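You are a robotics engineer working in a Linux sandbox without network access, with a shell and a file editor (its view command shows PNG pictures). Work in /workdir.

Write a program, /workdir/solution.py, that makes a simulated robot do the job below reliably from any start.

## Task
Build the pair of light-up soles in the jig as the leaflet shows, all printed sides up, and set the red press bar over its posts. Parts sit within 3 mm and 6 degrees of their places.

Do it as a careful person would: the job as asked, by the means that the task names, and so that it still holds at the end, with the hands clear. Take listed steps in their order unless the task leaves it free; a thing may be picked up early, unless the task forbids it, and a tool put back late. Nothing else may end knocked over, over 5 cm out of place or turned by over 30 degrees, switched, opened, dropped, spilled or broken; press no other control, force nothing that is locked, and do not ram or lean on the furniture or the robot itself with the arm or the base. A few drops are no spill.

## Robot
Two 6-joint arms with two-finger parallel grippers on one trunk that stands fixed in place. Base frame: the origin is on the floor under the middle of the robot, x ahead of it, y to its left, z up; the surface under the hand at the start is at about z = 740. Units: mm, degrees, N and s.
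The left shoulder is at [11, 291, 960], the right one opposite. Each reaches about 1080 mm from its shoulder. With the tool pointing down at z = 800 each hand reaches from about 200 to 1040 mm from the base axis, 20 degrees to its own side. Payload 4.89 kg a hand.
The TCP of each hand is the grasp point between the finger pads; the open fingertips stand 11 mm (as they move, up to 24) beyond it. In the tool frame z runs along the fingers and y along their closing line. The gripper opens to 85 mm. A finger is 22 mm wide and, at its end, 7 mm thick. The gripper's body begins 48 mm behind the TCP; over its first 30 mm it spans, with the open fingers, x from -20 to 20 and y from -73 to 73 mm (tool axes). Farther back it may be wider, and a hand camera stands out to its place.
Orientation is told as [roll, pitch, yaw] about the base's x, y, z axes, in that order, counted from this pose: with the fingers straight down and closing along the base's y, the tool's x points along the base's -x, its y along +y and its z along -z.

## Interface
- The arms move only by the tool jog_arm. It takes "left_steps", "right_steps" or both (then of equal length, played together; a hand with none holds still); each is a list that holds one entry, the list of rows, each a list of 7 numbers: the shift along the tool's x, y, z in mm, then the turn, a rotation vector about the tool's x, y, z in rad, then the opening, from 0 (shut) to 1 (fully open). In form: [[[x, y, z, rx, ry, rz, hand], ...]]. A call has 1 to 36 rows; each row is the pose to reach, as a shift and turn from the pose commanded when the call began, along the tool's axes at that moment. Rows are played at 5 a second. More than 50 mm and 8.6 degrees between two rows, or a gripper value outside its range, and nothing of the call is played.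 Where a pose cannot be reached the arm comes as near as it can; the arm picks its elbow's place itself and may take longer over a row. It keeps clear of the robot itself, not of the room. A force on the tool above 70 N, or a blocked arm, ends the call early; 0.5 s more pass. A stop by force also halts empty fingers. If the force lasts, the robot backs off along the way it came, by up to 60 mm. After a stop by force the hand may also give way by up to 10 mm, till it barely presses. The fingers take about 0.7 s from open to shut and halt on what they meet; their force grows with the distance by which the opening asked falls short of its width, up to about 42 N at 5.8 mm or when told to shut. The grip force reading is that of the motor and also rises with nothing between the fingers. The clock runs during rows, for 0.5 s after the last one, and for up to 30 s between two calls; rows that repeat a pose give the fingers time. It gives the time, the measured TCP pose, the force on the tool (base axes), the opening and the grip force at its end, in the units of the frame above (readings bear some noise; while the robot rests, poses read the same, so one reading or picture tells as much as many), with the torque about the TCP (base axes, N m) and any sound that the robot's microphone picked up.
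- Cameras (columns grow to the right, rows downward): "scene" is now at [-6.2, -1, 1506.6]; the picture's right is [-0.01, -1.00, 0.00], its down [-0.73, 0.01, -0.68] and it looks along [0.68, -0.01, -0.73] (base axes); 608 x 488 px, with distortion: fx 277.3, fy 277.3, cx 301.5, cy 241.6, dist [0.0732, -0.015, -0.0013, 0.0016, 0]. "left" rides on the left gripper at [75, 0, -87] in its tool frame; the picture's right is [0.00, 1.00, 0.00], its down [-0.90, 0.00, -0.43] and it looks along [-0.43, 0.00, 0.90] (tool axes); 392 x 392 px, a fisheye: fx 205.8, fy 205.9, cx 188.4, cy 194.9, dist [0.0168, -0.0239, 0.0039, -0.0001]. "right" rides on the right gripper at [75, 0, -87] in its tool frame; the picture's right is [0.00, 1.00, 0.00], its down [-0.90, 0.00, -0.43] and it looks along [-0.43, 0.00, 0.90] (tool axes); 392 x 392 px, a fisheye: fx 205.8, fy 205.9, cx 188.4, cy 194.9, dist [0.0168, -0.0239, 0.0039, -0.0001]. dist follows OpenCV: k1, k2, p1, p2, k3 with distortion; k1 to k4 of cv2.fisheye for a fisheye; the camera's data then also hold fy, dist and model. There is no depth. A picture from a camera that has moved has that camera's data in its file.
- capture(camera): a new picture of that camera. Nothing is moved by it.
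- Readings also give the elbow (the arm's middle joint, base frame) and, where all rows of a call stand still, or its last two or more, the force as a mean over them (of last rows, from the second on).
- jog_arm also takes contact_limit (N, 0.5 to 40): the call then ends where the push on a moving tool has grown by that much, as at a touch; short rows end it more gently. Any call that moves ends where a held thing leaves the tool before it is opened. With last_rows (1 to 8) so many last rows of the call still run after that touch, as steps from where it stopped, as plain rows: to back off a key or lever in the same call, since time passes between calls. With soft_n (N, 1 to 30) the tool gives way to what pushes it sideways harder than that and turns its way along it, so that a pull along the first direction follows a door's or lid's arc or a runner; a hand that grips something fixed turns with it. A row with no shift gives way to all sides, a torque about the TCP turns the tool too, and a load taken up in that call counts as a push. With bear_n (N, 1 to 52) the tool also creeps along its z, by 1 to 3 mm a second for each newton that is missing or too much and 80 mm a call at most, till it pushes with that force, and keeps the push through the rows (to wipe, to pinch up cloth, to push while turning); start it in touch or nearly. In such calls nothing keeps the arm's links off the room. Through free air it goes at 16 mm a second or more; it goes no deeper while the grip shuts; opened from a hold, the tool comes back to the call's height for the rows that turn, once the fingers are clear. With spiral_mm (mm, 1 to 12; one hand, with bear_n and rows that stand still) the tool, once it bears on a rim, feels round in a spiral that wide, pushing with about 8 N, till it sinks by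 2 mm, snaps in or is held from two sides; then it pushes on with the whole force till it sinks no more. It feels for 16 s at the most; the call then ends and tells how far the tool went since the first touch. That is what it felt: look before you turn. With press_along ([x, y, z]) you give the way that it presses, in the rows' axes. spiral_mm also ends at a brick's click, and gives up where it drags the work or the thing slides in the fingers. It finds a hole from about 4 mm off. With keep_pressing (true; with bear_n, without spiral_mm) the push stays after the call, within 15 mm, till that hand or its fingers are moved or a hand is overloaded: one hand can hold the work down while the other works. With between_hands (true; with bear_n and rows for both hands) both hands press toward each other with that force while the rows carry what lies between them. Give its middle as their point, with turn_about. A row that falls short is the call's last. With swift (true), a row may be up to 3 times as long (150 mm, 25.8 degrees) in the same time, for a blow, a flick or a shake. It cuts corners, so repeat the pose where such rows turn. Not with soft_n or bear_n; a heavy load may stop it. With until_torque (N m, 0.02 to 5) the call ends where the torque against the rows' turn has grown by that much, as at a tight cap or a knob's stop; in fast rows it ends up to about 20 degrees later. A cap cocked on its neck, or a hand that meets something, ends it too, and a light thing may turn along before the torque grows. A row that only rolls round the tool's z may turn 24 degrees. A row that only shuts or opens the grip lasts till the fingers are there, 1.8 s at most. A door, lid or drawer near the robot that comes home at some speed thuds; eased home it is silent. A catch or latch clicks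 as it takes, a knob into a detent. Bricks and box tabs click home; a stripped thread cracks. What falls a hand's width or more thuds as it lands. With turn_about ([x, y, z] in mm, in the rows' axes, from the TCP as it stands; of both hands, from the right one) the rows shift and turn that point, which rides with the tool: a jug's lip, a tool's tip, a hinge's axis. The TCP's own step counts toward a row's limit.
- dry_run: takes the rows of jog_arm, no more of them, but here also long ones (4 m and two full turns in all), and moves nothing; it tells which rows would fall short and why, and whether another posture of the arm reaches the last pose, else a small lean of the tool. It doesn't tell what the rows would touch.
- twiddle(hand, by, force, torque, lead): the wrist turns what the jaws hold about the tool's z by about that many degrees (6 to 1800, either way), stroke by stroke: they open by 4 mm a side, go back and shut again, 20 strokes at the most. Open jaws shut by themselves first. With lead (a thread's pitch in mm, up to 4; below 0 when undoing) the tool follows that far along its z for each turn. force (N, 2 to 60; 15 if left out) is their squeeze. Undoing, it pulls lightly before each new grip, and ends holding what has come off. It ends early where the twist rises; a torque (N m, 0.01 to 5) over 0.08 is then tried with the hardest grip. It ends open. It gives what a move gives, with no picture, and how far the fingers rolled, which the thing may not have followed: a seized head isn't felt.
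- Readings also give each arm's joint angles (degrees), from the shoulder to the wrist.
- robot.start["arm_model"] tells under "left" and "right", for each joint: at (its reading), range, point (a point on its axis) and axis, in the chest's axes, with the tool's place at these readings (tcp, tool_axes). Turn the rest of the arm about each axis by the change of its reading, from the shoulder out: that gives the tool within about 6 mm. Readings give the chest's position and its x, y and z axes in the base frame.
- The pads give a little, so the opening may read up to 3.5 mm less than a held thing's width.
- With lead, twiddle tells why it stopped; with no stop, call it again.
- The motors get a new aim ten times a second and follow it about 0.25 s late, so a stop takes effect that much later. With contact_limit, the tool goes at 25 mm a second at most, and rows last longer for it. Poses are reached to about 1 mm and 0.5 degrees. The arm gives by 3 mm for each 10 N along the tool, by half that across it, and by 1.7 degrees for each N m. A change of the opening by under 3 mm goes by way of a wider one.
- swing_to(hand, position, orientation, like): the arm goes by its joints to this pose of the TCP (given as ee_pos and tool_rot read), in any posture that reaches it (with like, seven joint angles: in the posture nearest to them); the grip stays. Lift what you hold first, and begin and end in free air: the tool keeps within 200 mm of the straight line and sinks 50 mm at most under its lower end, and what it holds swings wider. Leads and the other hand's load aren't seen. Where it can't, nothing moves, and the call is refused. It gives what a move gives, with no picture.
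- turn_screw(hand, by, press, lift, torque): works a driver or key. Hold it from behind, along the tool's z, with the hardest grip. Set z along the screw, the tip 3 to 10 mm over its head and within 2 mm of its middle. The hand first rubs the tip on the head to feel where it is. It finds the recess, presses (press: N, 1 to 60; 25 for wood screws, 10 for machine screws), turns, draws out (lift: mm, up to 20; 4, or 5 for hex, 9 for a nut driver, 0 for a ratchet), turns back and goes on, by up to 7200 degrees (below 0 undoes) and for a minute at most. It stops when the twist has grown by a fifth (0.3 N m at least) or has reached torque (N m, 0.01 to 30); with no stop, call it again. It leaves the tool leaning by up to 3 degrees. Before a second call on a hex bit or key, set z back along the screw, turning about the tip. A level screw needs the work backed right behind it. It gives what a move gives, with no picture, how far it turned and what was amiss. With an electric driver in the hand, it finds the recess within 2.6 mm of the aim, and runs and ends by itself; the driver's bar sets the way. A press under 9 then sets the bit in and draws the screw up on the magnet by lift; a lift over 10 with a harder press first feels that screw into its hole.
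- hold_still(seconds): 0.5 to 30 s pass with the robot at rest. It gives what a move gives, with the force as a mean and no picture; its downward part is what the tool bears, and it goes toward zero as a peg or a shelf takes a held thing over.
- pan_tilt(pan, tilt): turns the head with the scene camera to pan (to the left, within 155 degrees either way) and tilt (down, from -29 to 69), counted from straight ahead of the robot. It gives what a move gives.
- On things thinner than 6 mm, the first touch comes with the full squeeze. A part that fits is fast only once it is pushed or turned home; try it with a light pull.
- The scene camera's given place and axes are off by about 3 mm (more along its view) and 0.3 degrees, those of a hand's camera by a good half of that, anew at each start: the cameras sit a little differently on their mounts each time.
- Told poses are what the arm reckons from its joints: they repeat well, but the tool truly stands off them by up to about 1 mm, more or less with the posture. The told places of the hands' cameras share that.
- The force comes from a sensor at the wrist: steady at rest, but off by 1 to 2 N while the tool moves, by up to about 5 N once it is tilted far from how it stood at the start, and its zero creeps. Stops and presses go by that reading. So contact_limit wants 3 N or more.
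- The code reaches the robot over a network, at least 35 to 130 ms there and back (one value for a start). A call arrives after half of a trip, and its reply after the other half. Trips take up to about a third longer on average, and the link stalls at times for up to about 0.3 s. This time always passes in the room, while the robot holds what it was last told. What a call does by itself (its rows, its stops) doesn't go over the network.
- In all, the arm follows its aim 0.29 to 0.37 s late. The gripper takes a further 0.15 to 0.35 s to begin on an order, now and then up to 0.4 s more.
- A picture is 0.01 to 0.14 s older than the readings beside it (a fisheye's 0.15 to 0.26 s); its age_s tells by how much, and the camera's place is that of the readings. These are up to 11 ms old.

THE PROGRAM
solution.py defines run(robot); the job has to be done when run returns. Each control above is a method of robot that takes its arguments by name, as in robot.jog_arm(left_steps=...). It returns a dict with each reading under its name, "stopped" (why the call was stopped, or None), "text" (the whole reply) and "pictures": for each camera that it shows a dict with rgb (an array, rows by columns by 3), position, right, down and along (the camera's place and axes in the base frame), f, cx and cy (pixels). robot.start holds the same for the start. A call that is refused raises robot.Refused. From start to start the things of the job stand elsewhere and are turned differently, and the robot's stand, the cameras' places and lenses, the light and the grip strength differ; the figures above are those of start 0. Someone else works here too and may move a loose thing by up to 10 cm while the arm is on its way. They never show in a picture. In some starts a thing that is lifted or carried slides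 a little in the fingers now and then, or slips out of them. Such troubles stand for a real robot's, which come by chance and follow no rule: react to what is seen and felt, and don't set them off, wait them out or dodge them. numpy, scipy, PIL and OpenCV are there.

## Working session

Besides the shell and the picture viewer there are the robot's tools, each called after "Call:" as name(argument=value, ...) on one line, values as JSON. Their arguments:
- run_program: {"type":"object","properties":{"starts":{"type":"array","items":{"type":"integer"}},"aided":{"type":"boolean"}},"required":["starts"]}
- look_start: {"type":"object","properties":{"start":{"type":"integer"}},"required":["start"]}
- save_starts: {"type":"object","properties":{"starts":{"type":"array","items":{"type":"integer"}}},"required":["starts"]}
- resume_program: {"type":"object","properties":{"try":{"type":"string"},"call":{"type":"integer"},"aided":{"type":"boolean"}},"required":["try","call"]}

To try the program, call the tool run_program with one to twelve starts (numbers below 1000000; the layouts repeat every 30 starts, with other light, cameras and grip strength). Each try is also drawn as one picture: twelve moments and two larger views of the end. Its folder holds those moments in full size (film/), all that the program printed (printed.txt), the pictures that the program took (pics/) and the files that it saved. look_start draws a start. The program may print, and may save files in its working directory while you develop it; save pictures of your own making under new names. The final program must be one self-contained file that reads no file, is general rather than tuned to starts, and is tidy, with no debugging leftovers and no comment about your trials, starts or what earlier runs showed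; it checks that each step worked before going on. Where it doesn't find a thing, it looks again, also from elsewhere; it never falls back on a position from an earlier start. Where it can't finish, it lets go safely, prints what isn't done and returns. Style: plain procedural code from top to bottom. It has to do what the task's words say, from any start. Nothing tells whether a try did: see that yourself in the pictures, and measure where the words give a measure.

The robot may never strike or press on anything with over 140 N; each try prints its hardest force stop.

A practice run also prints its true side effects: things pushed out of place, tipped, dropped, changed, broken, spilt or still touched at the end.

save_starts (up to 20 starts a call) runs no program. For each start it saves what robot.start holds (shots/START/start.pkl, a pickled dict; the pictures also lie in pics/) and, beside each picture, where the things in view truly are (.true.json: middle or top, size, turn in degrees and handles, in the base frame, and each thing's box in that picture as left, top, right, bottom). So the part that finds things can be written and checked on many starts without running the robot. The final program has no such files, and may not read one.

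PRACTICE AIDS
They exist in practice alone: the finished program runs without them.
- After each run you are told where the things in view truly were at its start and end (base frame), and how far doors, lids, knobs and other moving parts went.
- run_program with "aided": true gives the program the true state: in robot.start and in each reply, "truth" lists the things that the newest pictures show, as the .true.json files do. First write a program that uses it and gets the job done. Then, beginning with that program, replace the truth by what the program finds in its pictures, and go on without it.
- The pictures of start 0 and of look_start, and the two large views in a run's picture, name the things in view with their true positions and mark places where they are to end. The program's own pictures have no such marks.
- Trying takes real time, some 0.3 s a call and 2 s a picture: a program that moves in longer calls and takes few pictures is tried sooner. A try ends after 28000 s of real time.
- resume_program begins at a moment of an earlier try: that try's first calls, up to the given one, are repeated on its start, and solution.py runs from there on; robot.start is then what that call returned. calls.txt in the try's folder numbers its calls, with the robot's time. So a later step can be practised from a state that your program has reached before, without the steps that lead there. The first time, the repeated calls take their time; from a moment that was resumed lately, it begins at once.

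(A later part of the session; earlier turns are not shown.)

Call:
run_program(starts=[0,2,3,11,13,5,7,9], aided=true)

```text
start 0: the program ran to its end; ended at 721 s after 403 calls; force stops 0; side effects: none; picture: runs/016_start0/film.png
truly, at the start (base frame, mm): left outsole middle [746.0, -147.0, 749.0], turned -100.0 degrees; light module middle [838.0, 73.0, 746.0], turned 161.0 degrees; arch support middle [765.0, -350.0, 746.0], turned -150.0 degrees; toe cushion middle [782.0, -6.0, 746.0], turned -85.0 degrees; left midsole middle [574.0, 403.0, 759.0], turned -109.0 degrees; left insole middle [639.0, -348.0, 758.0], turned -95.0 degrees; right outsole middle [767.0, 232.0, 749.0], turned -112.0 degrees; light module middle [769.0, 394.0, 746.0], turned -139.0 degrees; arch support middle [927.0, -232.0, 746.0], turned 124.0 degrees; toe cushion middle [942.0, -307.0, 746.0], turned -72.0 degrees; right midsole middle [644.0, -255.0, 759.0], turned -92.0 degrees; right insole middle [602.0, 492.0, 758.0], turned -106.0 degrees; press bar middle [699.0, -503.0, 752.0], turned -34.0 degrees; wooden rest middle [639.0, -301.0, 748.0], turned -93.0 degrees
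truly, at the end (base frame, mm): left outsole middle [666.0, 102.0, 757.0], turned -90.0 degrees; left insole middle [665.0, 103.0, 766.0], turned -90.0 degrees; right outsole middle [666.0, -3.0, 757.0], turned -90.0 degrees; right insole middle [665.0, -3.0, 766.0], turned -90.0 degrees; press bar middle [620.0, 49.0, 780.0], turned 90.0 degrees; wooden rest middle [585.0, 448.0, 748.0], turned -108.0 degrees; wooden rest middle [639.0, -301.0, 748.0], turned -93.0 degrees
END [721s c403] 13 done; views 91 cpu 36

start 2: the program ran to its end; ended at 785 s after 341 calls; force stops 0; side effects: none; picture: runs/016_start2/film.png
truly, at the start (base frame, mm): left outsole middle [608.0, -69.0, 749.0], turned -96.0 degrees; light module middle [438.0, 491.0, 746.0], turned -94.0 degrees; arch support middle [796.0, -63.0, 746.0], turned 107.0 degrees; toe cushion middle [756.0, -162.0, 746.0], turned -14.0 degrees; left midsole middle [728.0, 308.0, 759.0], turned -81.0 degrees; left insole middle [611.0, -293.0, 758.0], turned -87.0 degrees; right outsole middle [417.0, 220.0, 749.0], turned -93.0 degrees; light module middle [730.0, 51.0, 746.0], turned 86.0 degrees; arch support middle [734.0, 135.0, 746.0], turned -62.0 degrees; toe cushion middle [802.0, -256.0, 746.0], turned -123.0 degrees; right midsole middle [605.0, -200.0, 759.0], turned -84.0 degrees; right insole middle [711.0, 399.0, 758.0], turned -78.0 degrees; press bar middle [564.0, -377.0, 752.0], turned -178.0 degrees; wooden rest middle [605.0, -247.0, 748.0], turned -86.0 degrees; wooden rest middle [717.0, 353.0, 748.0], turned -79.0 degrees; leaflet middle [950.0, 92.0, 873.0], turned -92.0 degrees
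truly, at the end (base frame, mm): left outsole middle [616.0, 153.0, 757.0], turned -90.0 degrees; light module middle [593.0, 142.0, 763.0], turned 95.0 degrees; arch support middle [796.0, -63.0, 746.0], turned 107.0 degrees; toe cushion middle [756.0, -162.0, 746.0], turned -14.0 degrees; left midsole middle [728.0, 308.0, 759.0], turned -81.0 degrees; left insole middle [611.0, -293.0, 758.0], turned -87.0 degrees; right outsole middle [615.0, 47.0, 757.0], turned -90.0 degrees; light module middle [562.0, 151.0, 758.0], turned 91.0 degrees; arch support middle [734.0, 135.0, 746.0], turned -62.0 degrees; toe cushion middle [802.0, -256.0, 746.0], turned -123.0 degrees; right midsole middle [605.0, -200.0, 759.0], turned -84.0 degrees; right insole middle [711.0, 399.0, 758.0], turned -78.0 degrees; press bar middle [564.0, -377.0, 752.0], turned -178.0 degrees; wooden rest middle [717.0, 353.0, 748.0], turned -79.0 degrees
Not done (dev) light module [781s c340]
Not done: right light module, left arch support, right arch support, left toe cushion, right toe cushion, left midsole, right midsole, left insole, right insole, press bar
END [785s c341] 3 done; views 74 cpu 23

start 3: the program ran to its end; ended at 2125 s after 894 calls; force stops 0; side effects: none; picture: runs/016_start3/film.png
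truly, at the start (base frame, mm): left outsole middle [556.0, -99.0, 749.0], turned -90.0 degrees; light module middle [794.0, 212.0, 746.0], turned -88.0 degrees; arch support middle [735.0, 94.0, 746.0], turned 21.0 degrees; toe cushion middle [828.0, -303.0, 746.0], turned -17.0 degrees; left midsole middle [660.0, 454.0, 759.0], turned -60.0 degrees; left insole middle [549.0, -302.0, 758.0], turned -85.0 degrees; right outsole middle [585.0, 306.0, 749.0], turned 106.0 degrees; light module middle [726.0, 289.0, 746.0], turned -100.0 degrees; arch support middle [798.0, 106.0, 746.0], turned -1.0 degrees; toe cushion middle [520.0, -421.0, 746.0], turned 142.0 degrees; right midsole middle [538.0, -210.0, 759.0], turned -82.0 degrees; right insole middle [611.0, 533.0, 758.0], turned -57.0 degrees; press bar middle [759.0, -97.0, 752.0], turned 91.0 degrees; wooden rest middle [540.0, -256.0, 748.0], turned -83.0 degrees; leaflet middle [943.0, 138.0, 873.0], turned -90.0 degrees; wooden rest middle [633.0, 492.0, 748.0], turned -58.0 degrees
truly, at the end (base frame, mm): left outsole middle [615.0, 153.0, 757.0], turned -89.0 degrees; light module middle [562.0, 49.0, 758.0], turned -90.0 degrees; arch support middle [605.0, 48.0, 758.0], turned 90.0 degrees; toe cushion middle [656.0, 48.0, 758.0], turned -17.0 degrees; left midsole middle [615.0, 152.0, 760.0], turned -90.0 degrees; left insole middle [560.0, -297.0, 758.0], turned -79.0 degrees; right outsole middle [616.0, 48.0, 757.0], turned -90.0 degrees; light module middle [561.0, 151.0, 758.0], turned -89.0 degrees; arch support middle [605.0, 152.0, 758.0], turned 90.0 degrees; toe cushion middle [656.0, 153.0, 758.0], turned -154.0 degrees; right midsole middle [540.0, -144.0, 743.0], turned -71.0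 degrees; right insole middle [611.0, 533.0, 758.0], turned -57.0 degrees; press bar middle [759.0, -97.0, 752.0], turned 91.0 degrees; wooden rest middle [633.0, 492.0, 748.0], turned -58.0 degrees; wooden rest middle [551.0, -260.0, 748.0], turned -78.0 degrees
Not done (dev) midsole [2120s c893]
Not done: right midsole, left insole, right insole, press bar
END [2125s c894] 9 done; views 207 cpu 77

start 11: the program ran to its end; ended at 781 s after 422 calls; force stops 0; side effects: none; picture: runs/016_start11/film.png
truly, at the start (base frame, mm): left outsole middle [619.0, -68.0, 749.0], turned -104.0 degrees; light module middle [879.0, 570.0, 746.0], turned -93.0 degrees; arch support middle [917.0, -286.0, 746.0], turned 10.0 degrees; toe cushion middle [791.0, 37.0, 746.0], turned -126.0 degrees; left midsole middle [580.0, 498.0, 759.0], turned -81.0 degrees; left insole middle [579.0, -289.0, 758.0], turned -82.0 degrees; right outsole middle [639.0, 345.0, 749.0], turned -85.0 degrees; light module middle [794.0, 142.0, 746.0], turned 99.0 degrees; arch support middle [778.0, -30.0, 746.0], turned 156.0 degrees; toe cushion middle [737.0, -455.0, 746.0], turned 24.0 degrees; right midsole middle [564.0, -198.0, 759.0], turned -79.0 degrees; right insole middle [563.0, 589.0, 758.0], turned -78.0 degrees; press bar middle [773.0, -372.0, 752.0], turned 1.0 degrees; wooden rest middle [568.0, -244.0, 748.0], turned -81.0 degrees; leaflet middle [987.0, 122.0, 873.0], turned -90.0 degrees
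truly, at the end (base frame, mm): left outsole middle [665.0, 203.0, 757.0], turned -90.0 degrees; left insole middle [665.0, 203.0, 766.0], turned -91.0 degrees; right outsole middle [665.0, 97.0, 757.0], turned -90.0 degrees; right insole middle [665.0, 97.0, 766.0], turned -90.0 degrees; press bar middle [620.0, 150.0, 780.0], turned 90.0 degrees; wooden rest middle [569.0, 543.0, 748.0], turned -79.0 degrees; wooden rest middle [568.0, -244.0, 748.0], turned -81.0 degrees
END [781s c422] 13 done; views 90 cpu 42

start 13: the program ran to its end; ended at 755 s after 398 calls; force stops 0; side effects: none; picture: runs/016_start13/film.png
truly, at the start (base frame, mm): left outsole middle [689.0, -21.0, 749.0], turned 111.0 degrees; light module middle [784.0, 555.0, 746.0], turned 134.0 degrees; arch support middle [842.0, -204.0, 746.0], turned 111.0 degrees; toe cushion middle [760.0, -404.0, 746.0], turned 76.0 degrees; left midsole middle [582.0, 459.0, 759.0], turned -93.0 degrees; left insole middle [591.0, -250.0, 758.0], turned -90.0 degrees; right outsole middle [521.0, 335.0, 749.0], turned -102.0 degrees; light module middle [695.0, 303.0, 746.0], turned -100.0 degrees; arch support middle [844.0, -81.0, 746.0], turned -54.0 degrees; toe cushion middle [727.0, -204.0, 746.0], turned 91.0 degrees; right midsole middle [588.0, -157.0, 759.0], turned -87.0 degrees; right insole middle [584.0, 552.0, 758.0], turned -90.0 degrees; press bar middle [576.0, -335.0, 752.0], turned -3.0 degrees; wooden rest middle [587.0, -203.0, 748.0], turned -88.0 degrees; leaflet middle [940.0, 250.0, 873.0], turned -83.0 degrees; wooden rest middle [580.0, 505.0, 748.0], turned -91.0 degrees
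truly, at the end (base frame, mm): left outsole middle [616.0, 203.0, 757.0], turned -90.0 degrees; left insole middle [615.0, 202.0, 766.0], turned -90.0 degrees; right outsole middle [615.0, 97.0, 757.0], turned -90.0 degrees; right insole middle [615.0, 98.0, 766.0], turned -89.0 degrees; press bar middle [570.0, 149.0, 780.0], turned 90.0 degrees; wooden rest middle [580.0, 506.0, 748.0], turned -91.0 degrees
END [755s c398] 13 done; views 86 cpu 58

start 5: the program ran to its end; ended at 1411 s after 752 calls; force stops 0; side effects: none; picture: runs/016_start5/film.png
truly, at the start (base frame, mm): left outsole middle [644.0, -123.0, 749.0], turned -103.0 degrees; light module middle [919.0, 365.0, 746.0], turned 22.0 degrees; arch support middle [773.0, -221.0, 746.0], turned 108.0 degrees; toe cushion middle [846.0, -61.0, 746.0], turned 3.0 degrees; left midsole middle [617.0, 386.0, 759.0], turned -94.0 degrees; left insole middle [616.0, -352.0, 758.0], turned -81.0 degrees; right outsole middle [570.0, 252.0, 749.0], turned 95.0 degrees; light module middle [789.0, 316.0, 746.0], turned -11.0 degrees; arch support middle [783.0, -100.0, 746.0], turned 130.0 degrees; toe cushion middle [839.0, -330.0, 746.0], turned 111.0 degrees; right midsole middle [599.0, -261.0, 759.0], turned -78.0 degrees; right insole middle [621.0, 478.0, 758.0], turned -91.0 degrees; press bar middle [724.0, -513.0, 752.0], turned -26.0 degrees; wooden rest middle [605.0, -307.0, 748.0], turned -79.0 degrees; wooden rest middle [616.0, 432.0, 748.0], turned -92.0 degrees
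truly, at the end (base frame, mm): left outsole middle [715.0, 103.0, 757.0], turned -90.0 degrees; light module middle [662.0, -3.0, 758.0], turned 91.0 degrees; arch support middle [739.0, 18.0, 763.0], turned 93.0 degrees; toe cushion middle [846.0, -61.0, 746.0], turned 3.0 degrees; left midsole middle [617.0, 386.0, 759.0], turned -94.0 degrees; left insole middle [616.0, -352.0, 758.0], turned -81.0 degrees; right outsole middle [716.0, -3.0, 757.0], turned -90.0 degrees; light module middle [661.0, 102.0, 758.0], turned -89.0 degrees; arch support middle [705.0, 102.0, 758.0], turned 90.0 degrees; toe cushion middle [839.0, -330.0, 746.0], turned 111.0 degrees; right midsole middle [599.0, -261.0, 759.0], turned -78.0 degrees; right insole middle [621.0, 478.0, 758.0], turned -91.0 degrees; press bar middle [724.0, -513.0, 752.0], turned -26.0 degrees; wooden rest middle [616.0, 432.0, 748.0], turned -92.0 degrees; wooden rest middle [605.0, -307.0, 748.0], turned -79.0 degrees
Not done (dev) arch support [1408s c751]
Not done: right arch support, left toe cushion, right toe cushion, left midsole, right midsole, left insole, right insole, press bar
END [1411s c752] 5 done; views 255 cpu 135

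start 7: the program ran to its end; ended at 860 s after 474 calls; force stops 0; side effects: none; picture: runs/016_start7/film.png
truly, at the start (base frame, mm): left outsole middle [613.0, -114.0, 749.0], turned -110.0 degrees; light module middle [925.0, 420.0, 746.0], turned 139.0 degrees; arch support middle [811.0, -36.0, 746.0], turned -49.0 degrees; toe cushion middle [870.0, -179.0, 746.0], turned -83.0 degrees; left midsole middle [680.0, 441.0, 759.0], turned -68.0 degrees; left insole middle [572.0, -337.0, 758.0], turned -84.0 degrees; right outsole middle [745.0, 274.0, 749.0], turned -93.0 degrees; light module middle [784.0, 116.0, 746.0], turned 28.0 degrees; arch support middle [834.0, -94.0, 746.0], turned -13.0 degrees; toe cushion middle [849.0, 132.0, 746.0], turned 11.0 degrees; right midsole middle [560.0, -244.0, 759.0], turned -81.0 degrees; right insole middle [643.0, 526.0, 758.0], turned -65.0 degrees; press bar middle [690.0, -438.0, 752.0], turned 178.0 degrees; wooden rest middle [563.0, -291.0, 748.0], turned -83.0 degrees
truly, at the end (base frame, mm): left outsole middle [666.0, 153.0, 757.0], turned -90.0 degrees; left insole middle [665.0, 153.0, 766.0], turned -91.0 degrees; right outsole middle [666.0, 47.0, 757.0], turned -90.0 degrees; right insole middle [665.0, 47.0, 766.0], turned -90.0 degrees; press bar middle [620.0, 100.0, 780.0], turned -90.0 degrees; wooden rest middle [659.0, 482.0, 748.0], turned -66.0 degrees; wooden rest middle [563.0, -291.0, 748.0], turned -83.0 degrees
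END [860s c474] 13 done; views 117 cpu 51

start 9: the program ran to its end; ended at 861 s after 440 calls; force stops 0; side effects: none; picture: runs/016_start9/film.png
truly, at the start (base frame, mm): left outsole middle [551.0, -27.0, 749.0], turned -118.0 degrees; light module middle [873.0, 462.0, 746.0], turned -61.0 degrees; arch support middle [775.0, -175.0, 746.0], turned -41.0 degrees; toe cushion middle [953.0, -189.0, 746.0], turned 47.0 degrees; left midsole middle [683.0, 510.0, 759.0], turned -75.0 degrees; left insole middle [597.0, -268.0, 758.0], turned -108.0 degrees; right outsole middle [736.0, 364.0, 749.0], turned 108.0 degrees; light module middle [814.0, 247.0, 746.0], turned 99.0 degrees; arch support middle [876.0, -165.0, 746.0], turned 61.0 degrees; toe cushion middle [801.0, -234.0, 746.0], turned 163.0 degrees; right midsole middle [623.0, -179.0, 759.0], turned -105.0 degrees; right insole middle [657.0, 599.0, 758.0], turned -72.0 degrees; press bar middle [651.0, -385.0, 752.0], turned -14.0 degrees; wooden rest middle [607.0, -223.0, 748.0], turned -106.0 degrees
truly, at the end (base frame, mm): left outsole middle [665.0, 202.0, 757.0], turned -90.0 degrees; light module middle [611.0, 99.0, 758.0], turned -90.0 degrees; arch support middle [653.0, 202.0, 758.0], turned -90.0 degrees; toe cushion middle [699.0, 74.0, 768.0], turned 21.0 degrees; left midsole middle [683.0, 510.0, 759.0], turned -75.0 degrees; left insole middle [597.0, -268.0, 758.0], turned -108.0 degrees; right outsole middle [665.0, 97.0, 757.0], turned -91.0 degrees; light module middle [611.0, 202.0, 758.0], turned 91.0 degrees; arch support middle [654.0, 98.0, 758.0], turned 89.0 degrees; toe cushion middle [705.0, 202.0, 760.0], turned -170.0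 degrees; right midsole middle [623.0, -179.0, 759.0], turned -105.0 degrees; right insole middle [657.0, 599.0, 758.0], turned -72.0 degrees; press bar middle [651.0, -385.0, 752.0], turned -14.0 degrees; wooden rest middle [667.0, 554.0, 748.0], turned -73.0 degrees
Not done (dev) toe cushion [857s c439]
Not done: right toe cushion, left midsole, right midsole, left insole, right insole, press bar
END [861s c440] 7 done; views 107 cpu 61
```

```bash
cd /workdir && cat after.sh lg.sh ev.sh; ./after.sh 016_start2 60 | cut -c1-230
```

```text
#!/bin/bash
# after.sh RUN_START N : key lines after the last DROP
f=$(ls -d /workdir/runs/$1)/log.txt; n=$(grep -n DROP $f | tail -1 | cut -d: -f1)
tail -n +$n $f | grep -E "identify|find_blotch|grasp |> salvage|salvage  ->|> set_down|is_seated|inspect  -> \{|truth|insert  ->|STOP" | grep -v "truth \[\]" | sed -E 's/ c[0-9]+\]/]/; s/\.([0-9])[0-9]/.\1/g; s/ T \[[^]]*\]//; s/light module/mod/; s/arch support/arch/; s/toe cushion/cush/; s/ kind=.*//; s/want.*gap/gap/' | awk '/truth/ { if ($0==lt) next; lt=$0 } {print}' | tr -s ' ' | cut -c1-135 | head -${2:-20}
#!/bin/bash
# lg.sh RUN_START from to [f]
d=$(ls -d /workdir/runs/$1); f=$d/log.txt; [ -f $f ] || f=$d/printed.txt
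awk -v a=$2 -v b=$3 '{ if (match($0, /^\[[0-9]+s c[0-9]+\]/)) { t=substr($0,2)+0 } if (t>=a && t<=b) print }' $f | grep -v '^\.\.\.' | grep -v "build_in  ->" | { if [ -z "$4" ]; then grep -v '^        fit'; else cat; fi; } | sed 's/ T \[[^]]*\]//; s/stopped in row [0-9]* ([a-z]* hand)//' | cut -c1-${W:-200}
#!/bin/bash
# ev.sh RUN : unusual events
for d in $(ls -d /workdir/runs/$1*| sort -V); do echo "== $(basename $d)"; awk '{ if (match($0, /^\[[0-9]+s c[0-9]+\]/)) t=substr($0,1,RLENGTH) }
 /left the tool/ {print t, "SLIP", $2, $4,$5,$6; next}
 /NOTE|out of reach/ {print t, substr($0,1,170); next}
 /move .* STOP/ && !/touch STOP/ {print t, substr($0,7,190); next}
 /identify .*None|grasp .*None|measure_held .*None|insert .*False|is_seated .*False|calibrate.*False|> set_down|> turn_over|survey/ {if (!/\[[0-9]s c/) print substr($0,1,90); next}
 /spiral/ {print t, "spiral"}' $d/log.txt; done
[143s] insert -> False 
[148s] is_seated [left mod left] -> False 
 truth [('light mod', [576.0, 135.0, 769.0], 202.0, 151), ('light mod', [730.0, 51.0, 746.0], 176.0, 0)]
[151s] identify [mod] -> [left (574.6 134.8 760.5 16.2 2.5 -4.2)] 
[153s] identify [mod] -> None 
[153s] find_blotch [mod] -> {pose=(575.7 134.7 760 17.1 0 0) breadth=27.9} 
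[153s] inspect -> {pose=(575.7 134.7 760 17.1 0 0) breadth=27.9} 
[153s] > salvage [ mod (575.7 134.7 760 17.1 0 0) 27.9] {}
 move left touch STOP (575.2 137.6 801.7 -169.9 -0.1 0.1) gap 2.0 
[166s] salvage -> (573.1 149.5 740 100 0 0) 
[172s] identify [mod] -> None 
 truth [('light mod', [576.0, 135.0, 769.0], 201.0, 151), ('light mod', [730.0, 51.0, 746.0], 176.0, 0)]
[172s] find_blotch [mod] -> {pose=(575.6 133.4 760 18.4 0 0) breadth=27.8} 
[173s] identify [mod] -> None 
[173s] find_blotch [mod] -> {pose=(575.8 134.8 760 17.3 0 0) breadth=27.7} 
[173s] inspect -> {pose=(575.8 134.8 760 17.3 0 0) breadth=27.7} 
[173s] > salvage [ mod (575.8 134.8 760 17.3 0 0) 27.7] {}
 move left touch STOP (575.5 137.8 801.9 -170.1 -0.2 0.1) gap 2.0 
[186s] salvage -> (573.2 149.5 740 100 0 0) 
[192s] identify [mod] -> [left (573.8 137.2 765.1 17.2 7.1 19.5)] 
[192s] inspect -> {hand=left grip=(0 0 30.6 0 0 0) width=22.0 opening=31.0 direct=True cost=5.3
[203s] grasp [] -> None 
[205s] identify [mod] -> None 
 truth [('light mod', [574.0, 140.0, 767.0], 196.0, 152), ('light mod', [730.0, 51.0, 746.0], 176.0, 0)]
[205s] find_blotch [mod] -> {pose=(579.3 140.8 760 92.8 0 0) breadth=21.6} 
[205s] inspect -> {pose=(579.3 140.8 760 92.8 0 0) breadth=21.6} 
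[205s] > salvage [ mod (579.3 140.8 760 92.8 0 0) 21.6] {}
 move left touch STOP (579.6 140.9 797.3 -87.2 0 0) gap 35.3 
[219s] salvage -> None 
[223s] identify [mod] -> [left (728.9 51.0 741.1 -3.9 0.0 -0)] 
 truth [('light mod', [574.0, 141.0, 767.0], 195.0, 152), ('light mod', [730.0, 51.0, 746.0], 176.0, 0)]
[223s] inspect -> {hand=left grip=(0 0 30.6 0 0 0) width=22.0 opening=31.0 direct=True cost=11.9
[232s] grasp [] -> (0.0 0.0 -30.4 -0.0 -0.0 0.1) 
 move left spiral STOP (559 167.2 791.2 0.7 0.4 -0.6) gap 22.4 stopped in row 3 (left hand): it sank and bears again, or is held from t
[318s] insert -> False 
[318s] > set_down [ left mod left (728.9 51.0 741.1 -3.9 0.0 -0) (0.0 0.0 -30.4 -0.0 -0.0 0.1) 22.0] {}
 move left touch STOP (790.1 200.4 770.5 -0.2 0.2 0.2) gap 22.4 
[334s] identify [mod] -> [left (790.2 201.1 740.9 1.2 -0.0 -0)] 
 truth [('light mod', [577.0, 140.0, 763.0], 185.0, 180), ('light mod', [791.0, 201.0, 746.0], 181.0, 0)]
[334s] inspect -> {hand=left grip=(0 0 30.6 0 0 0) width=22.0 opening=31.0 direct=True cost=6.6
[343s] grasp [] -> (-0.3 -0.0 -30.6 -0.0 0.0 -0.0) 
[427s] insert -> False 
[427s] > set_down [ left mod left (790.2 201.1 740.9 1.2 -0.0 -0) (-0.3 -0.0 -30.6 -0.0 0.0 -0.0) 22.0] {}
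 move left touch STOP (570.2 299.9 770.1 -0.1 -0.1 0) gap 22.1 
[442s] identify [mod] -> [left (568.2 300.2 740.9 0.9 0 -0)] 
 truth [('light mod', [583.0, 140.0, 763.0], 190.0, 180), ('light mod', [569.0, 300.0, 746.0], 181.0, 0)]
[442s] inspect -> {hand=left grip=(0 0 30.6 0 0 0) width=22.0 opening=31.0 direct=True cost=4.0
[451s] grasp [] -> (-0.0 -0.2 -30.7 0.1 -0.0 -0.0) 
 move left spiral STOP (565.6 146.3 785.3 0.3 9 -1.1) gap 22.1 stopped in row 3 (left hand): it sank and bears again, or is held from t
[527s] insert -> False 
[527s] > set_down [ left mod left (568.2 300.2 740.9 0.9 0 -0) (-0.0 -0.2 -30.7 0.1 -0.0 -0.0) 22.0] {}
 move left touch STOP (450.4 120.2 770.7 0.6 0.2 0) gap 22.1 
[542s] identify [mod] -> [left (448.8 120.5 741 0.9 -0 -0)] 
 truth [('light mod', [593.0, 142.0, 763.0], 185.0, 180), ('light mod', [450.0, 120.0, 746.0], 181.0, 0)]
[542s] inspect -> {hand=left grip=(0 0 30.6 0 0 0) width=22.0 opening=31.0 direct=True cost=4.1
[552s] grasp [] -> (0.2 -0.1 -30.2 0.1 -0.0 0.0) 
[558s] insert -> True 
[567s] is_seated [left mod left] -> True 
 truth [('light mod', [593.0, 142.0, 763.0], 185.0, 180), ('light mod', [562.0, 151.0, 758.0], 181.0, 0)]
 truth [('light mod', [593.0, 142.0, 763.0], 185.0, 180)]
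```

```bash
cd /workdir && cat src/d_find.py
```

```text
# ---------------------------------------------------------------- finding things

WORK_LOW, WORK_HIGH = np.array([330.0, -620.0]), np.array([1110.0, 800.0])
LEAST_SCORE, FAIR_SCORE = 0.3, 0.45
LEAST_QUALITY, FAIR_QUALITY, GOOD_QUALITY = 0.45, 0.55, 0.72
# How far the numbers of a pose may be off: for a thing on its usual support, and for one that may
# lie on anything.
LYING, ANYHOW = (8, 8, 0.7, 10, 0.3, 0.3), (8, 8, 10, 10, 8, 8)


def usual_base(kind):
    return REST_TOP if kind in THIN else 0.0


def table_outline(view):
    """The hull of the table's top in the base frame."""
    grid = ground_grid(WORK_LOW - 100, WORK_HIGH + 100, TABLE, 5.0)
    blue = (sample(colour_layer(view, 'table'), project(view, grid)) > 0.5).astype(np.uint8)
    _, labels, stats, _ = cv2.connectedComponentsWithStats(cv2.erode(blue, np.ones((3, 3), np.uint8)))
    if len(stats) < 2:
        return cv2.convexHull(grid[..., :2].reshape(-1, 2).astype(np.float32))
    return cv2.convexHull(grid[labels == 1 + stats[1:, cv2.CC_STAT_AREA].argmax(), :2].astype(np.float32))


def on_table(rig, point, margin=0.0):
    return cv2.pointPolygonTest(rig['table'], (float(point[0]), float(point[1])), True) >= margin


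def survey(rig):
    """Take the arms out of the way and a new picture of the whole table. The jig, once a hand has
    measured it, shows how far the head camera is off."""
    for hand in SIDES:
        park(rig, hand)
    picture = rig['robot'].capture(camera='scene')['pictures']['scene']
    view = make_view(picture)
    view['camera'][:2, 3] += rig['head_shift']
    hide_leaflet(view, rig['leaflet'])
    for hand in SIDES:
        hide_hand(view, tcp(rig, hand))
    rig.update(overview=view, spots={}, set_down=[])
    return view


def find_fixtures(rig):
    """Find the jig, the leaflet and the table with the head camera. Gives the jig's rough pose."""
    for pan, tilt in ((8, 46), (-12, 42), (28, 42)):
        for hand in SIDES:
            park(rig, hand)
        rig['reading'] = rig['robot'].pan_tilt(pan=pan, tilt=tilt)
        rig['reading'] = rig['robot'].hold_still(seconds=0.5)
        view = survey(rig)
        jig_score, jig = detect(view, 'jig', WORK_LOW, WORK_HIGH, 4.0, count=1)[0]
        if jig_score > 0.55:
            score, leaflet = detect(view, 'leaflet', jig[:2] + [100, -400], jig[:2] + [500, 400], 5.0, count=1)[0]
            rig['table'] = table_outline(view)
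            rig['leaflet'] = leaflet if score > 0.55 else None
            hide_leaflet(view, rig['leaflet'])
            return jig
    return None


def calibrate(rig, hand, rough):
    """Measure the jig as this arm reckons it, and how the camera truly sits on the hand: from views
    with the wrist at three turns, and a touch that tells the height of the jig's top."""
    park(rig, other(hand))
    above = np.r_[rough[:2], TRAVEL + 25, rough[3], 0, 0]
    while not feasible(rig, hand, above):
        above = drawn_in(rig, hand, above, 10)
    views = []
    for turn in np.array([-85, 85, 0]) * SIDES[hand]:
        travel(rig, hand, above + [0, 0, 0, turn, 0, 0], opening=FULL_OPENING, rest=3)
        views.append(look(rig, hand))
    model = edge_model('jig')
    guess = detect(views[-1], 'jig', rough[:2] - 60, rough[:2] + 60, 2.5, count=1)[0][1]
    jig, quality = fit(views[-1:], model, guess, (8, 8, 3, 5, 0.3, 0.3), reaches=(8, 6, 4, 2.5))
    if quality < LEAST_QUALITY:
        return False
    spots = [within(jig, [x, y, TRAVEL - TABLE]) for x, y in ((-40, 0), (-75, 0), (-5, 104 * SIDES[hand]))]
    spot = next((np.r_[s[:4], 0, 0] for s in spots if feasible(rig, hand, np.r_[s[:4], 0, 0])), None)
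    if spot is None:
        return False
    top = TABLE + HEIGHT['jig'] + tip_reach(5)
    travel(rig, hand, lifted(spot, top + 12), opening=5, rest=2)
    touched = not touch_down(rig, hand, top - 5, force=3.0, step=2.0)
    jig[2] = tcp(rig, hand)[2] - tip_reach(5) - HEIGHT['jig']
    rise(rig, hand)
    values, quality = fit(views, model, np.r_[jig[:4], 0, 0], (8, 8, 0.02, 5, 0.1, 0.1),
                          mount_spread=(3, 3, 4, 0.4, 0.4, 0.4), reaches=(8, 6, 4, 2.5, 1.5, 1.5))
    if not touched or abs(jig[2] - TABLE) > 3 or quality < LEAST_QUALITY:
        return False
    rig['jig'][hand], rig['mount'][hand] = np.r_[values[:4], 0, 0], values[6:]
    return True


def seat_in_jig(rig, kind, side):
    """Where a part belongs, in the jig's frame. What goes into an outsole follows that outsole."""
    if kind == 'press bar':
        return np.array([POST_X, 0, CAVITY_FLOOR + OUTSOLE_FLOOR + HEIGHT['midsole'] + HEIGHT['insole'], 90, 0, 0])
    cavity = np.array([0, SIDES[side] * CAVITY_Y, CAVITY_FLOOR, 0, 0, 0])
    if kind == 'outsole':
        return cavity
    outsole = rig['outsoles'].get(side, cavity)
    if kind in INSERTS:
        return within(outsole, [POCKETS[kind][0], POCKETS[kind][1] * SIDES[side], POCKET_FLOOR])
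    return within(outsole, [0, 0, OUTSOLE_FLOOR + (HEIGHT['midsole'] if kind == 'insole' else 0)])


def seat(rig, hand, kind, side):
    return within(rig['jig'][hand], seat_in_jig(rig, kind, side))


def is_over_jig(rig, pose):
    return bool((np.abs(relative(rig['jig']['left'], pose)[:2]) < (98, 128)).all())


def is_built_in(rig, kind, pose):
    """Whether a find is merely a part that is in place already."""
    return any(np.linalg.norm(seat(rig, 'left', done, side)[:2] - pose[:2]) < (22 if kind in SOLES else 12)
               for done, side in rig['done'] if done == kind)


def loose_matches(rig, view, kind, low, high, cell):
    """Matches of a part's pattern that may be loose parts of that kind, the best first."""
    matches = detect(view, kind, low, high, cell, usual_base(kind), count=7)
    if kind == 'arch support' and rig['fallen'] and view['model'] == 'fisheye':
        matches += [(score - 0.25, pose) for score, pose in detect(view, 'arch outline', low, high, cell, 15.0)
                    if score > 0.7 and is_over_jig(rig, pose)]
    return [(score, pose) for score, pose in sorted(matches, key=lambda match: -match[0])
            if score > LEAST_SCORE and on_table(rig, pose, -10) and not is_built_in(rig, kind, pose)]


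def spots(rig, kind):
    """The places in the last survey that are still to be looked at for a part of this kind."""
    if kind not in rig['spots']:
        rig['spots'][kind] = [pose for _, pose in loose_matches(rig, rig['overview'], kind, WORK_LOW, WORK_HIGH, 3.0)]
    return rig['spots'][kind]


def nearer_hand(point):
    return 'left' if point[1] > 0 else 'right'


def places_to_look(rig, kind):
    """Where a loose part may lie, and as what it would show: first what is known, then what the head
    camera shows anew, then what the hand cameras see on a tour over the table."""
    guises = (kind, 'tread') if kind == 'outsole' else (kind,)
    if spots(rig, kind):
        yield kind, spots(rig, kind).pop(0)
    survey(rig)
    for guise in guises + guises:
        for _ in range(2 if guise == kind else 3):
            if spots(rig, guise):
                yield guise, spots(rig, guise).pop(0)
    tour = [(*within(rig['jig']['left'], [0, y, 0])[:2], TRAVEL + 20) for y in (70, -70)]
    tour += [(x, y, TRAVEL + 150) for y in (500, 200, -100, -400) for x in (520, 820)]
    for x, y, z in tour:
        view = look_down_on(rig, nearer_hand((x, y)), (x, y), z)
        span = np.array([1.0, 0.7]) * (z - TABLE)
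        for guise in guises:
            for _, pose in loose_matches(rig, view, guise, (x, y) - span, (x, y) + span, 2.0)[:3]:
                yield guise, pose


def on_sight_line(view, pose, z):
    """The pose at another height that shows at the same place in the view."""
    eye = view['camera'][:3, 3]
    return np.r_[eye + (pose[:3] - eye) * (z - eye[2]) / (pose[2] - eye[2]), pose[3:]]


def identify(rig, view, kind, near, radius=130.0):
    """Find a loose part round a point in a hand's view. Gives its side and its pose, or None."""
    sides = list(SIDES) if kind in SOLES else ['left']
    turns = {'insole': (0, 180), 'tread': (0, 180), 'light module': (0, 45, 90, 135)}.get(kind, (0,))
    matches = loose_matches(rig, view, kind, near[:2] - radius, near[:2] + radius, 1.5 if kind in INSERTS else 2.5)
    matches = [match for match in matches if match[0] > FAIR_SCORE]
    matches.sort(key=lambda match: np.linalg.norm(match[1][:2] - near[:2]) / 600 - match[0])
    for _, guess in matches[:3]:
        best = FAIR_QUALITY, None, None
        ground = TABLE - (PAD_HEIGHT if kind == 'press bar' and is_overturned(view, kind, guess) else 0.0)
        for spread, bases in ((LYING, {usual_base(kind), 0.0}), (ANYHOW, (5.0, 15.0, 28.0))):
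            for base, side, turn in itertools.product(bases, sides, turns):
                start = on_sight_line(view, guess, ground + base) + [0, 0, 0, turn, 0, 0]
                pose, quality = fit([view], edge_model(kind, side, off_table=base > 10), start, spread)
                lowest = carry(pose, at_height(footprint(kind)[0], 0))[:, 2].min()
                if quality > best[0] and -3 < lowest - ground < 40 and np.abs(pose[4:]).max() < 35:
                    best = quality, side, pose
            if best[0] > GOOD_QUALITY:
                break
            best = best[0] + (0.08 if best[1] else 0), *best[1:]
        if best[1] is not None and (kind != 'tread' or is_overturned(view, kind, best[2])):
            return best[1:]
    return None


def find_blotch(rig, view, kind, near):
    """The patch of a part's colour round a point, whatever way the part lies. Gives the pose of its
    middle, x along its length, and its breadth; or None."""
    outline = footprint(kind)[0].astype(np.float32)
    radius = outline.max() + 70
    grid = ground_grid(near[:2] - radius, near[:2] + radius, TABLE + 20, 1.0)
    shown = (sample(colour_layer(view, COLOUR[kind]), project(view, grid)) > 0.5).astype(np.uint8)
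    for operation, size in ((cv2.MORPH_CLOSE, 7), (cv2.MORPH_OPEN, 5)):
        shown = cv2.morphologyEx(shown, operation, np.ones((size, size), np.uint8))
    blotches = []
    for contour in cv2.findContours(shown, cv2.RETR_EXTERNAL, cv2.CHAIN_APPROX_SIMPLE)[0]:
        middle, size, angle = cv2.minAreaRect(contour[..., ::-1].copy())
        pose = np.r_[grid[0, 0, :2] + middle, TABLE + 20, angle + 90 * (size[1] > size[0]), 0, 0]
        if not 0.25 < size[0] * size[1] / cv2.contourArea(outline) < 2.2 or not on_table(rig, pose):
            continue
        # Shadows are as black as an arch support, so its pattern has to match too.
        shaped = kind != 'arch support' or any(
            score > 0.55 for score, _ in loose_matches(rig, view, kind, pose[:2] - 12, pose[:2] + 12, 1.5))
        if shaped and not is_built_in(rig, kind, pose):
            blotches.append(dict(pose=pose, breadth=min(size) + 1.0))
    return min(blotches, key=lambda blotch: np.linalg.norm(blotch['pose'][:2] - near[:2]), default=None)
```

```bash
cd /workdir && ./after.sh 016_start2 200 | tail -n +61 | cut -c1-200 | head -50; echo ======; ./after.sh 016_start9 50
```

```text
[574s] identify [mod] -> [left (592.0 140.7 756.4 5.4 1.7 -9.2)] 
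 truth [('light mod', [593.0, 142.0, 763.0], 185.0, 180), ('light mod', [562.0, 151.0, 758.0], 181.0, 0)]
[574s] find_blotch [mod] -> None 
[574s] inspect -> {pose=(592.0 140.7 756.4 5.4 1.7 -9.2) breadth=22.0} 
[574s] > salvage [ mod (592.0 140.7 756.4 5.4 1.7 -9.2) 22.0] {}
 move left touch STOP (593.6 143.5 792.7 149.9 -0.1 -0.1) gap 2.6 
[587s] salvage -> (599.5 153.7 740 60 0 0) 
[593s] identify [mod] -> [left (592.3 142.5 756.8 4.9 0.2 2.9)] 
[593s] find_blotch [mod] -> None 
[593s] inspect -> {pose=(592.3 142.5 756.8 4.9 0.2 2.9) breadth=22.0} 
[593s] > salvage [ mod (592.3 142.5 756.8 4.9 0.2 2.9) 22.0] {}
 move left touch STOP (594.4 144.6 792.6 130 -0.2 -0.1) gap 1.3 
[606s] salvage -> (603.8 152.2 740 40 0 0) 
[612s] identify [mod] -> [left (592.5 140.1 756.5 5.3 0.9 -11.6)] 
[612s] find_blotch [mod] -> None 
[612s] inspect -> {pose=(592.5 140.1 756.5 5.3 0.9 -11.6) breadth=22.0} 
[612s] > salvage [ mod (592.5 140.1 756.5 5.3 0.9 -11.6) 22.0] {}
 move left touch STOP (593.8 142.4 792.6 150 -0.1 0) gap 1.3 
[625s] salvage -> (600.0 153.1 740 60 0 0) 
[631s] identify [mod] -> [left (592.4 142.5 756.4 4.9 0.3 3.7)] 
[631s] find_blotch [mod] -> None 
[631s] inspect -> {pose=(592.4 142.5 756.4 4.9 0.3 3.7) breadth=22.0} 
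[631s] > salvage [ mod (592.4 142.5 756.4 4.9 0.3 3.7) 22.0] {}
 move left touch STOP (594.5 144.2 792.6 130 -0.1 -0.1) gap 1.7 
[644s] salvage -> (603.9 152.1 740 40 0 0) 
[649s] identify [mod] -> [left (592.5 142.6 756.5 4.9 0.6 3.9)] 
[649s] find_blotch [mod] -> None 
[649s] inspect -> {pose=(592.5 142.6 756.5 4.9 0.6 3.9) breadth=22.0} 
[649s] > salvage [ mod (592.5 142.6 756.5 4.9 0.6 3.9) 22.0] {}
 move left touch STOP (595 144.7 792.6 130 -0.1 -0.2) gap 1.7 
[662s] salvage -> (604.0 152.3 740 40 0 0) 
[667s] identify [mod] -> [left (592.3 142.7 756.5 4.8 1.4 3.5)] 
[667s] find_blotch [mod] -> None 
[667s] inspect -> {pose=(592.3 142.7 756.5 4.8 1.4 3.5) breadth=22.0} 
[667s] > salvage [ mod (592.3 142.7 756.5 4.8 1.4 3.5) 22.0] {}
 move left touch STOP (594.6 144.4 792.9 130.1 -0.1 -0.2) gap 1.3 
[680s] salvage -> (603.8 152.3 740 40 0 0) 
[685s] identify [mod] -> [left (592.8 140.4 757.8 5.3 0.4 -10.2)] 
[685s] find_blotch [mod] -> None 
[685s] inspect -> {pose=(592.8 140.4 757.8 5.3 0.4 -10.2) breadth=22.0} 
 truth [('light mod', [593.0, 142.0, 763.0], 185.0, 180)]
[693s] identify [mod] -> [left (592.8 140.4 756.9 5.2 0.4 -9.4)] 
 truth [('light mod', [593.0, 142.0, 763.0], 185.0, 180), ('light mod', [562.0, 151.0, 758.0], 181.0, 0)]
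[702s] identify [mod] -> [left (592.9 142.8 758 5.3 5.2 0.2)] 
[711s] identify [mod] -> [left (591.9 143.1 757.3 4.9 2.6 6.0)] 
[719s] identify [mod] -> [left (595.1 142.6 758.6 5.1 -6.8 -2.2)] 
[730s] identify [mod] -> [left (593.3 141.1 757.9 5.0 -3.7 -6.6)] 
[730s] find_blotch [mod] -> None 
[730s] inspect -> {pose=(593.3 141.1 757.9 5.0 -3.7 -6.6) breadth=22.0} 
[745s] identify [mod] -> [left (592.8 142.8 760.2 5.1 0.2 3.1)] 
======
[368s] insert -> False 
[374s] is_seated [right cush left] -> False 
 truth [('toe cushi', [953.0, -189.0, 746.0], 137.0, 0), ('toe cushi', [705.0, 202.0, 758.0], 260.0, 0)]
[378s] identify [cush] -> [left (706.1 204.9 745.8 0.0 8.7 -7.8)] 
[391s] identify [cush] -> [left (704.6 201.6 751.8 0.0 -0.0 1.4)] 
[391s] inspect -> {hand=left grip=(0 0 29.8 -90 0 0) width=34.0 opening=43.0 direct=True cost=8.9
[405s] grasp [] -> (-0.4 -0.2 -30.1 90.1 0.4 -1.3) 
 move left STOP (705.2 201.7 807.5 -37.7 0.8 0.2) gap 26.8 stopped in row 11 (left hand): the held thing left the tool; the commanded p
[408s] insert -> False 
[416s] is_seated [left cush left] -> True 
 truth [('toe cushi', [953.0, -189.0, 746.0], 137.0, 0), ('toe cushi', [705.0, 202.0, 760.0], -80.0, 10)]
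[424s] identify [cush] -> [left (952.9 -188.2 740.3 -0.0 -0.0 0.0)] 
[424s] inspect -> {hand=right grip=(4.2 1.1 26.9 15 -10 0) width=34.0 opening=43.0 direct=False cost=41.1
[434s] grasp [] -> (-9.1 0.2 -25.6 -15.2 9.5 -2.4) 
[434s] > set_down [ right cush right (952.9 -188.2 740.3 -0.0 -0.0 0.0) (-9.1 0.2 -25.6 -15.2 9.5 -2.4) 34.0] {}
 move right touch STOP (815.2 -18.9 768.1 15 -9.7 -0.1) gap 34.0 
[450s] identify [cush] -> [left (811.3 -19.5 740.9 -0.0 0.0 0.0)] 
 truth [('toe cushi', [811.0, -20.0, 746.0], 136.0, 0), ('toe cushi', [705.0, 202.0, 760.0], -80.0, 10)]
[450s] inspect -> {hand=right grip=(0 0 29.8 15 0 0) width=34.0 opening=43.0 direct=True cost=7.5
[460s] grasp [] -> (-0.4 -0.0 -30.4 -15.0 -0.0 0.1) 
 move right STOP (706.2 99.1 807.2 0.6 0.1 -0.1) gap 26.8 stopped in row 9 (right hand): the held thing left the tool; the commanded po
[463s] insert -> False 
[472s] is_seated [right cush right] -> False 
 truth [('toe cushi', [722.0, 80.0, 769.0], 121.0, 25), ('toe cushi', [705.0, 202.0, 760.0], -80.0, 10)]
[475s] identify [cush] -> [left (723.8 80.4 762.0 -0.0 -3.0 -8.4)] 
[486s] identify [cush] -> [left (722.8 77.8 764.4 -0.1 -5.6 -14.8)] 
[486s] inspect -> {hand=left grip=(0 0 29.8 -15 0 0) width=34.0 opening=43.0 direct=True cost=6.4
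[498s] grasp [] -> None 
[500s] identify [cush] -> [left (722.1 80.0 764.8 -1 -6.8 9.1)] 
 truth [('toe cushi', [721.0, 80.0, 768.0], 120.0, 24), ('toe cushi', [705.0, 202.0, 760.0], -80.0, 10)]
[500s] inspect -> {hand=left grip=(0 0 29.8 -45 0 0) width=34.0 opening=43.0 direct=True cost=6.8
[511s] grasp [] -> (-0.3 -0.0 -29.4 45.0 -6.2 6.2) 
 move left spiral STOP (713.8 97.5 784.4 -0.7 12.2 0.8) gap 34.0 stopped in row 3 (left hand): it sank and bears again, or is held from
 move left spiral STOP (711.2 98 784.3 1.6 10 0.8) gap 34.0 stopped in row 3 (left hand): it sank and bears again, or is held from two 
[583s] insert -> False 
[583s] > set_down [ left cush right (722.1 80.0 764.8 -1 -6.8 9.1) (-0.3 -0.0 -29.4 45.0 -6.2 6.2) 34.0] {}
 move left touch STOP (670.3 -40.2 773.6 -46.3 -0.3 0.1) gap 34.0 
[609s] identify [cush] -> [left (668.9 -38.8 741.3 -0.0 0.0 0)] 
 truth [('toe cushi', [669.0, -39.0, 746.0], 122.0, 0), ('toe cushi', [705.0, 202.0, 760.0], -80.0, 10)]
[609s] inspect -> {hand=right grip=(0 0 29.8 15 0 0) width=34.0 opening=43.0 direct=True cost=6.1
[619s] grasp [] -> (0.0 0.4 -30.1 -14.8 -0.1 -0.0) 
 move right STOP (705.3 98.2 807.3 0.1 -0.1 0) gap 26.8 stopped in row 9 (right hand): the held thing left the tool; the commanded pose
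[622s] insert -> False 
[630s] is_seated [right cush right] -> False 
 truth [('toe cushi', [697.0, 69.0, 771.0], 107.0, 35), ('toe cushi', [705.0, 202.0, 760.0], -80.0, 10)]
[633s] identify [cush] -> [left (699.5 69.6 765.0 0.0 -8.8 -5.4)] 
[644s] identify [cush] -> [left (698.3 68.6 765.7 0.0 -6.7 5.2)] 
[644s] inspect -> {hand=left grip=(0 0 29.8 -15 0 0) width=34.0 opening=43.0 direct=True cost=6.2
[656s] grasp [] -> None 
[659s] identify [cush] -> [left (698.8 69.8 765.9 -0.7 -3.5 -4.4)] 
```

```bash
cd /workdir && grep -n "DROP" runs/016_start3/log.txt runs/016_start5/log.txt; ./ev.sh 016_start3 | cut -c1-120 | tail -n +1 | head -70
```

```text
runs/016_start3/log.txt:72:      DROP at row 3 of 10
runs/016_start3/log.txt:173:      DROP at row 14 of 17
runs/016_start3/log.txt:773:      DROP at row 11 of 19
runs/016_start5/log.txt:73:      DROP at row 4 of 15
runs/016_start5/log.txt:258:      DROP at row 6 of 13
== 016_start3
[142s c79]   insert  -> False 
[147s c83]   is_seated [left light module left] -> False 
[226s c133]   insert  -> False 
[232s c137]   is_seated [left arch support left] -> False 
[248s c147] > set_down [ left arch support left (736.17 93.29 740.23 110.95 -0 0) (0.34 -0
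[277s c163] spiral
[305s c169] spiral
[333s c175] spiral
[359s c179]   insert  -> False 
[359s c179] > set_down [ left arch support left (450.94 99.94 739.72 0.12 0 0) (-0.13 -0.7
[410s c202]   survey [] ->  
[436s c215] spiral
[464s c221] spiral
[492s c227] spiral
[518s c231]   insert  -> False 
[518s c231] > set_down [ left arch support left (448.35 -0.34 739.87 -0.27 0 0) (-0.24 -0.
[546s c249] spiral
[573s c255] spiral
[601s c261] spiral
[628s c265]   insert  -> False 
[628s c265] > set_down [ left arch support left (449.03 79.32 740.11 -0.25 -0 0) (-0.16 -0
[655s c283] spiral
[683s c289] spiral
[711s c295] spiral
[737s c299]   insert  -> False 
[737s c299] > set_down [ left arch support left (449.73 179.1 739.97 -0.55 -0 -0) (0.18 0.
[764s c317] spiral
[792s c323] spiral
[820s c329] spiral
[847s c333]   insert  -> False 
[847s c333] > set_down [ left arch support left (489.4 279.1 739.93 0.13 -0.01 0) (-0.34 0
[874s c351] spiral
[902s c357] spiral
[930s c363] spiral
[956s c367]   insert  -> False 
[956s c367] > set_down [ left arch support left (589.54 299.53 740.28 0.6 -0 0) (0.17 -0.0
[984s c385] spiral
[1012s c391] spiral
[1040s c397] spiral
[1066s c401]   insert  -> False 
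[1066s c401] > set_down [ left arch support left (689.9 299.58 739.91 0.7 -0 -0) (0.61 0.3
[1095s c419] spiral
[1123s c425] spiral
[1151s c431] spiral
[1178s c435]   insert  -> False 
[1178s c435] > set_down [ left arch support left (788.93 258.34 739.66 0.8 -0.03 -0.03) (-
[1207s c453] spiral
[1235s c459] spiral
[1262s c465] spiral
[1288s c469]   insert  -> False 
[1288s c469] > set_down [ left arch support left (770.33 359.04 740.3 1.45 -0.01 -0) (-0.3
[1320s c487] spiral
[1348s c493] spiral
[1375s c499] spiral
[1401s c503]   insert  -> False 
[1401s c503] > set_down [ left arch support left (850.27 421.13 739.6 119.48 0.02 -0.01) (
[1439s c523] spiral
[1467s c529] spiral
[1494s c535] spiral
[1520s c539]   insert  -> False 
[1520s c539] > set_down [ left arch support left (832.7 518.56 739.47 0.25 -0 0) (0.19 0.2
[1547s c555] SLIP left (812.3 360.6 843
[1549s c556]   insert  -> False 
[1564s c565]   identify [arch support] -> None 
[1566s c567]   identify [arch support] -> None 
[1570s c569]   survey [] ->  
[1631s c600]   insert  -> False 
[1636s c604]   is_seated [right toe cushion left] -> False 
[1642s c606]   identify [toe cushion] -> None 
```

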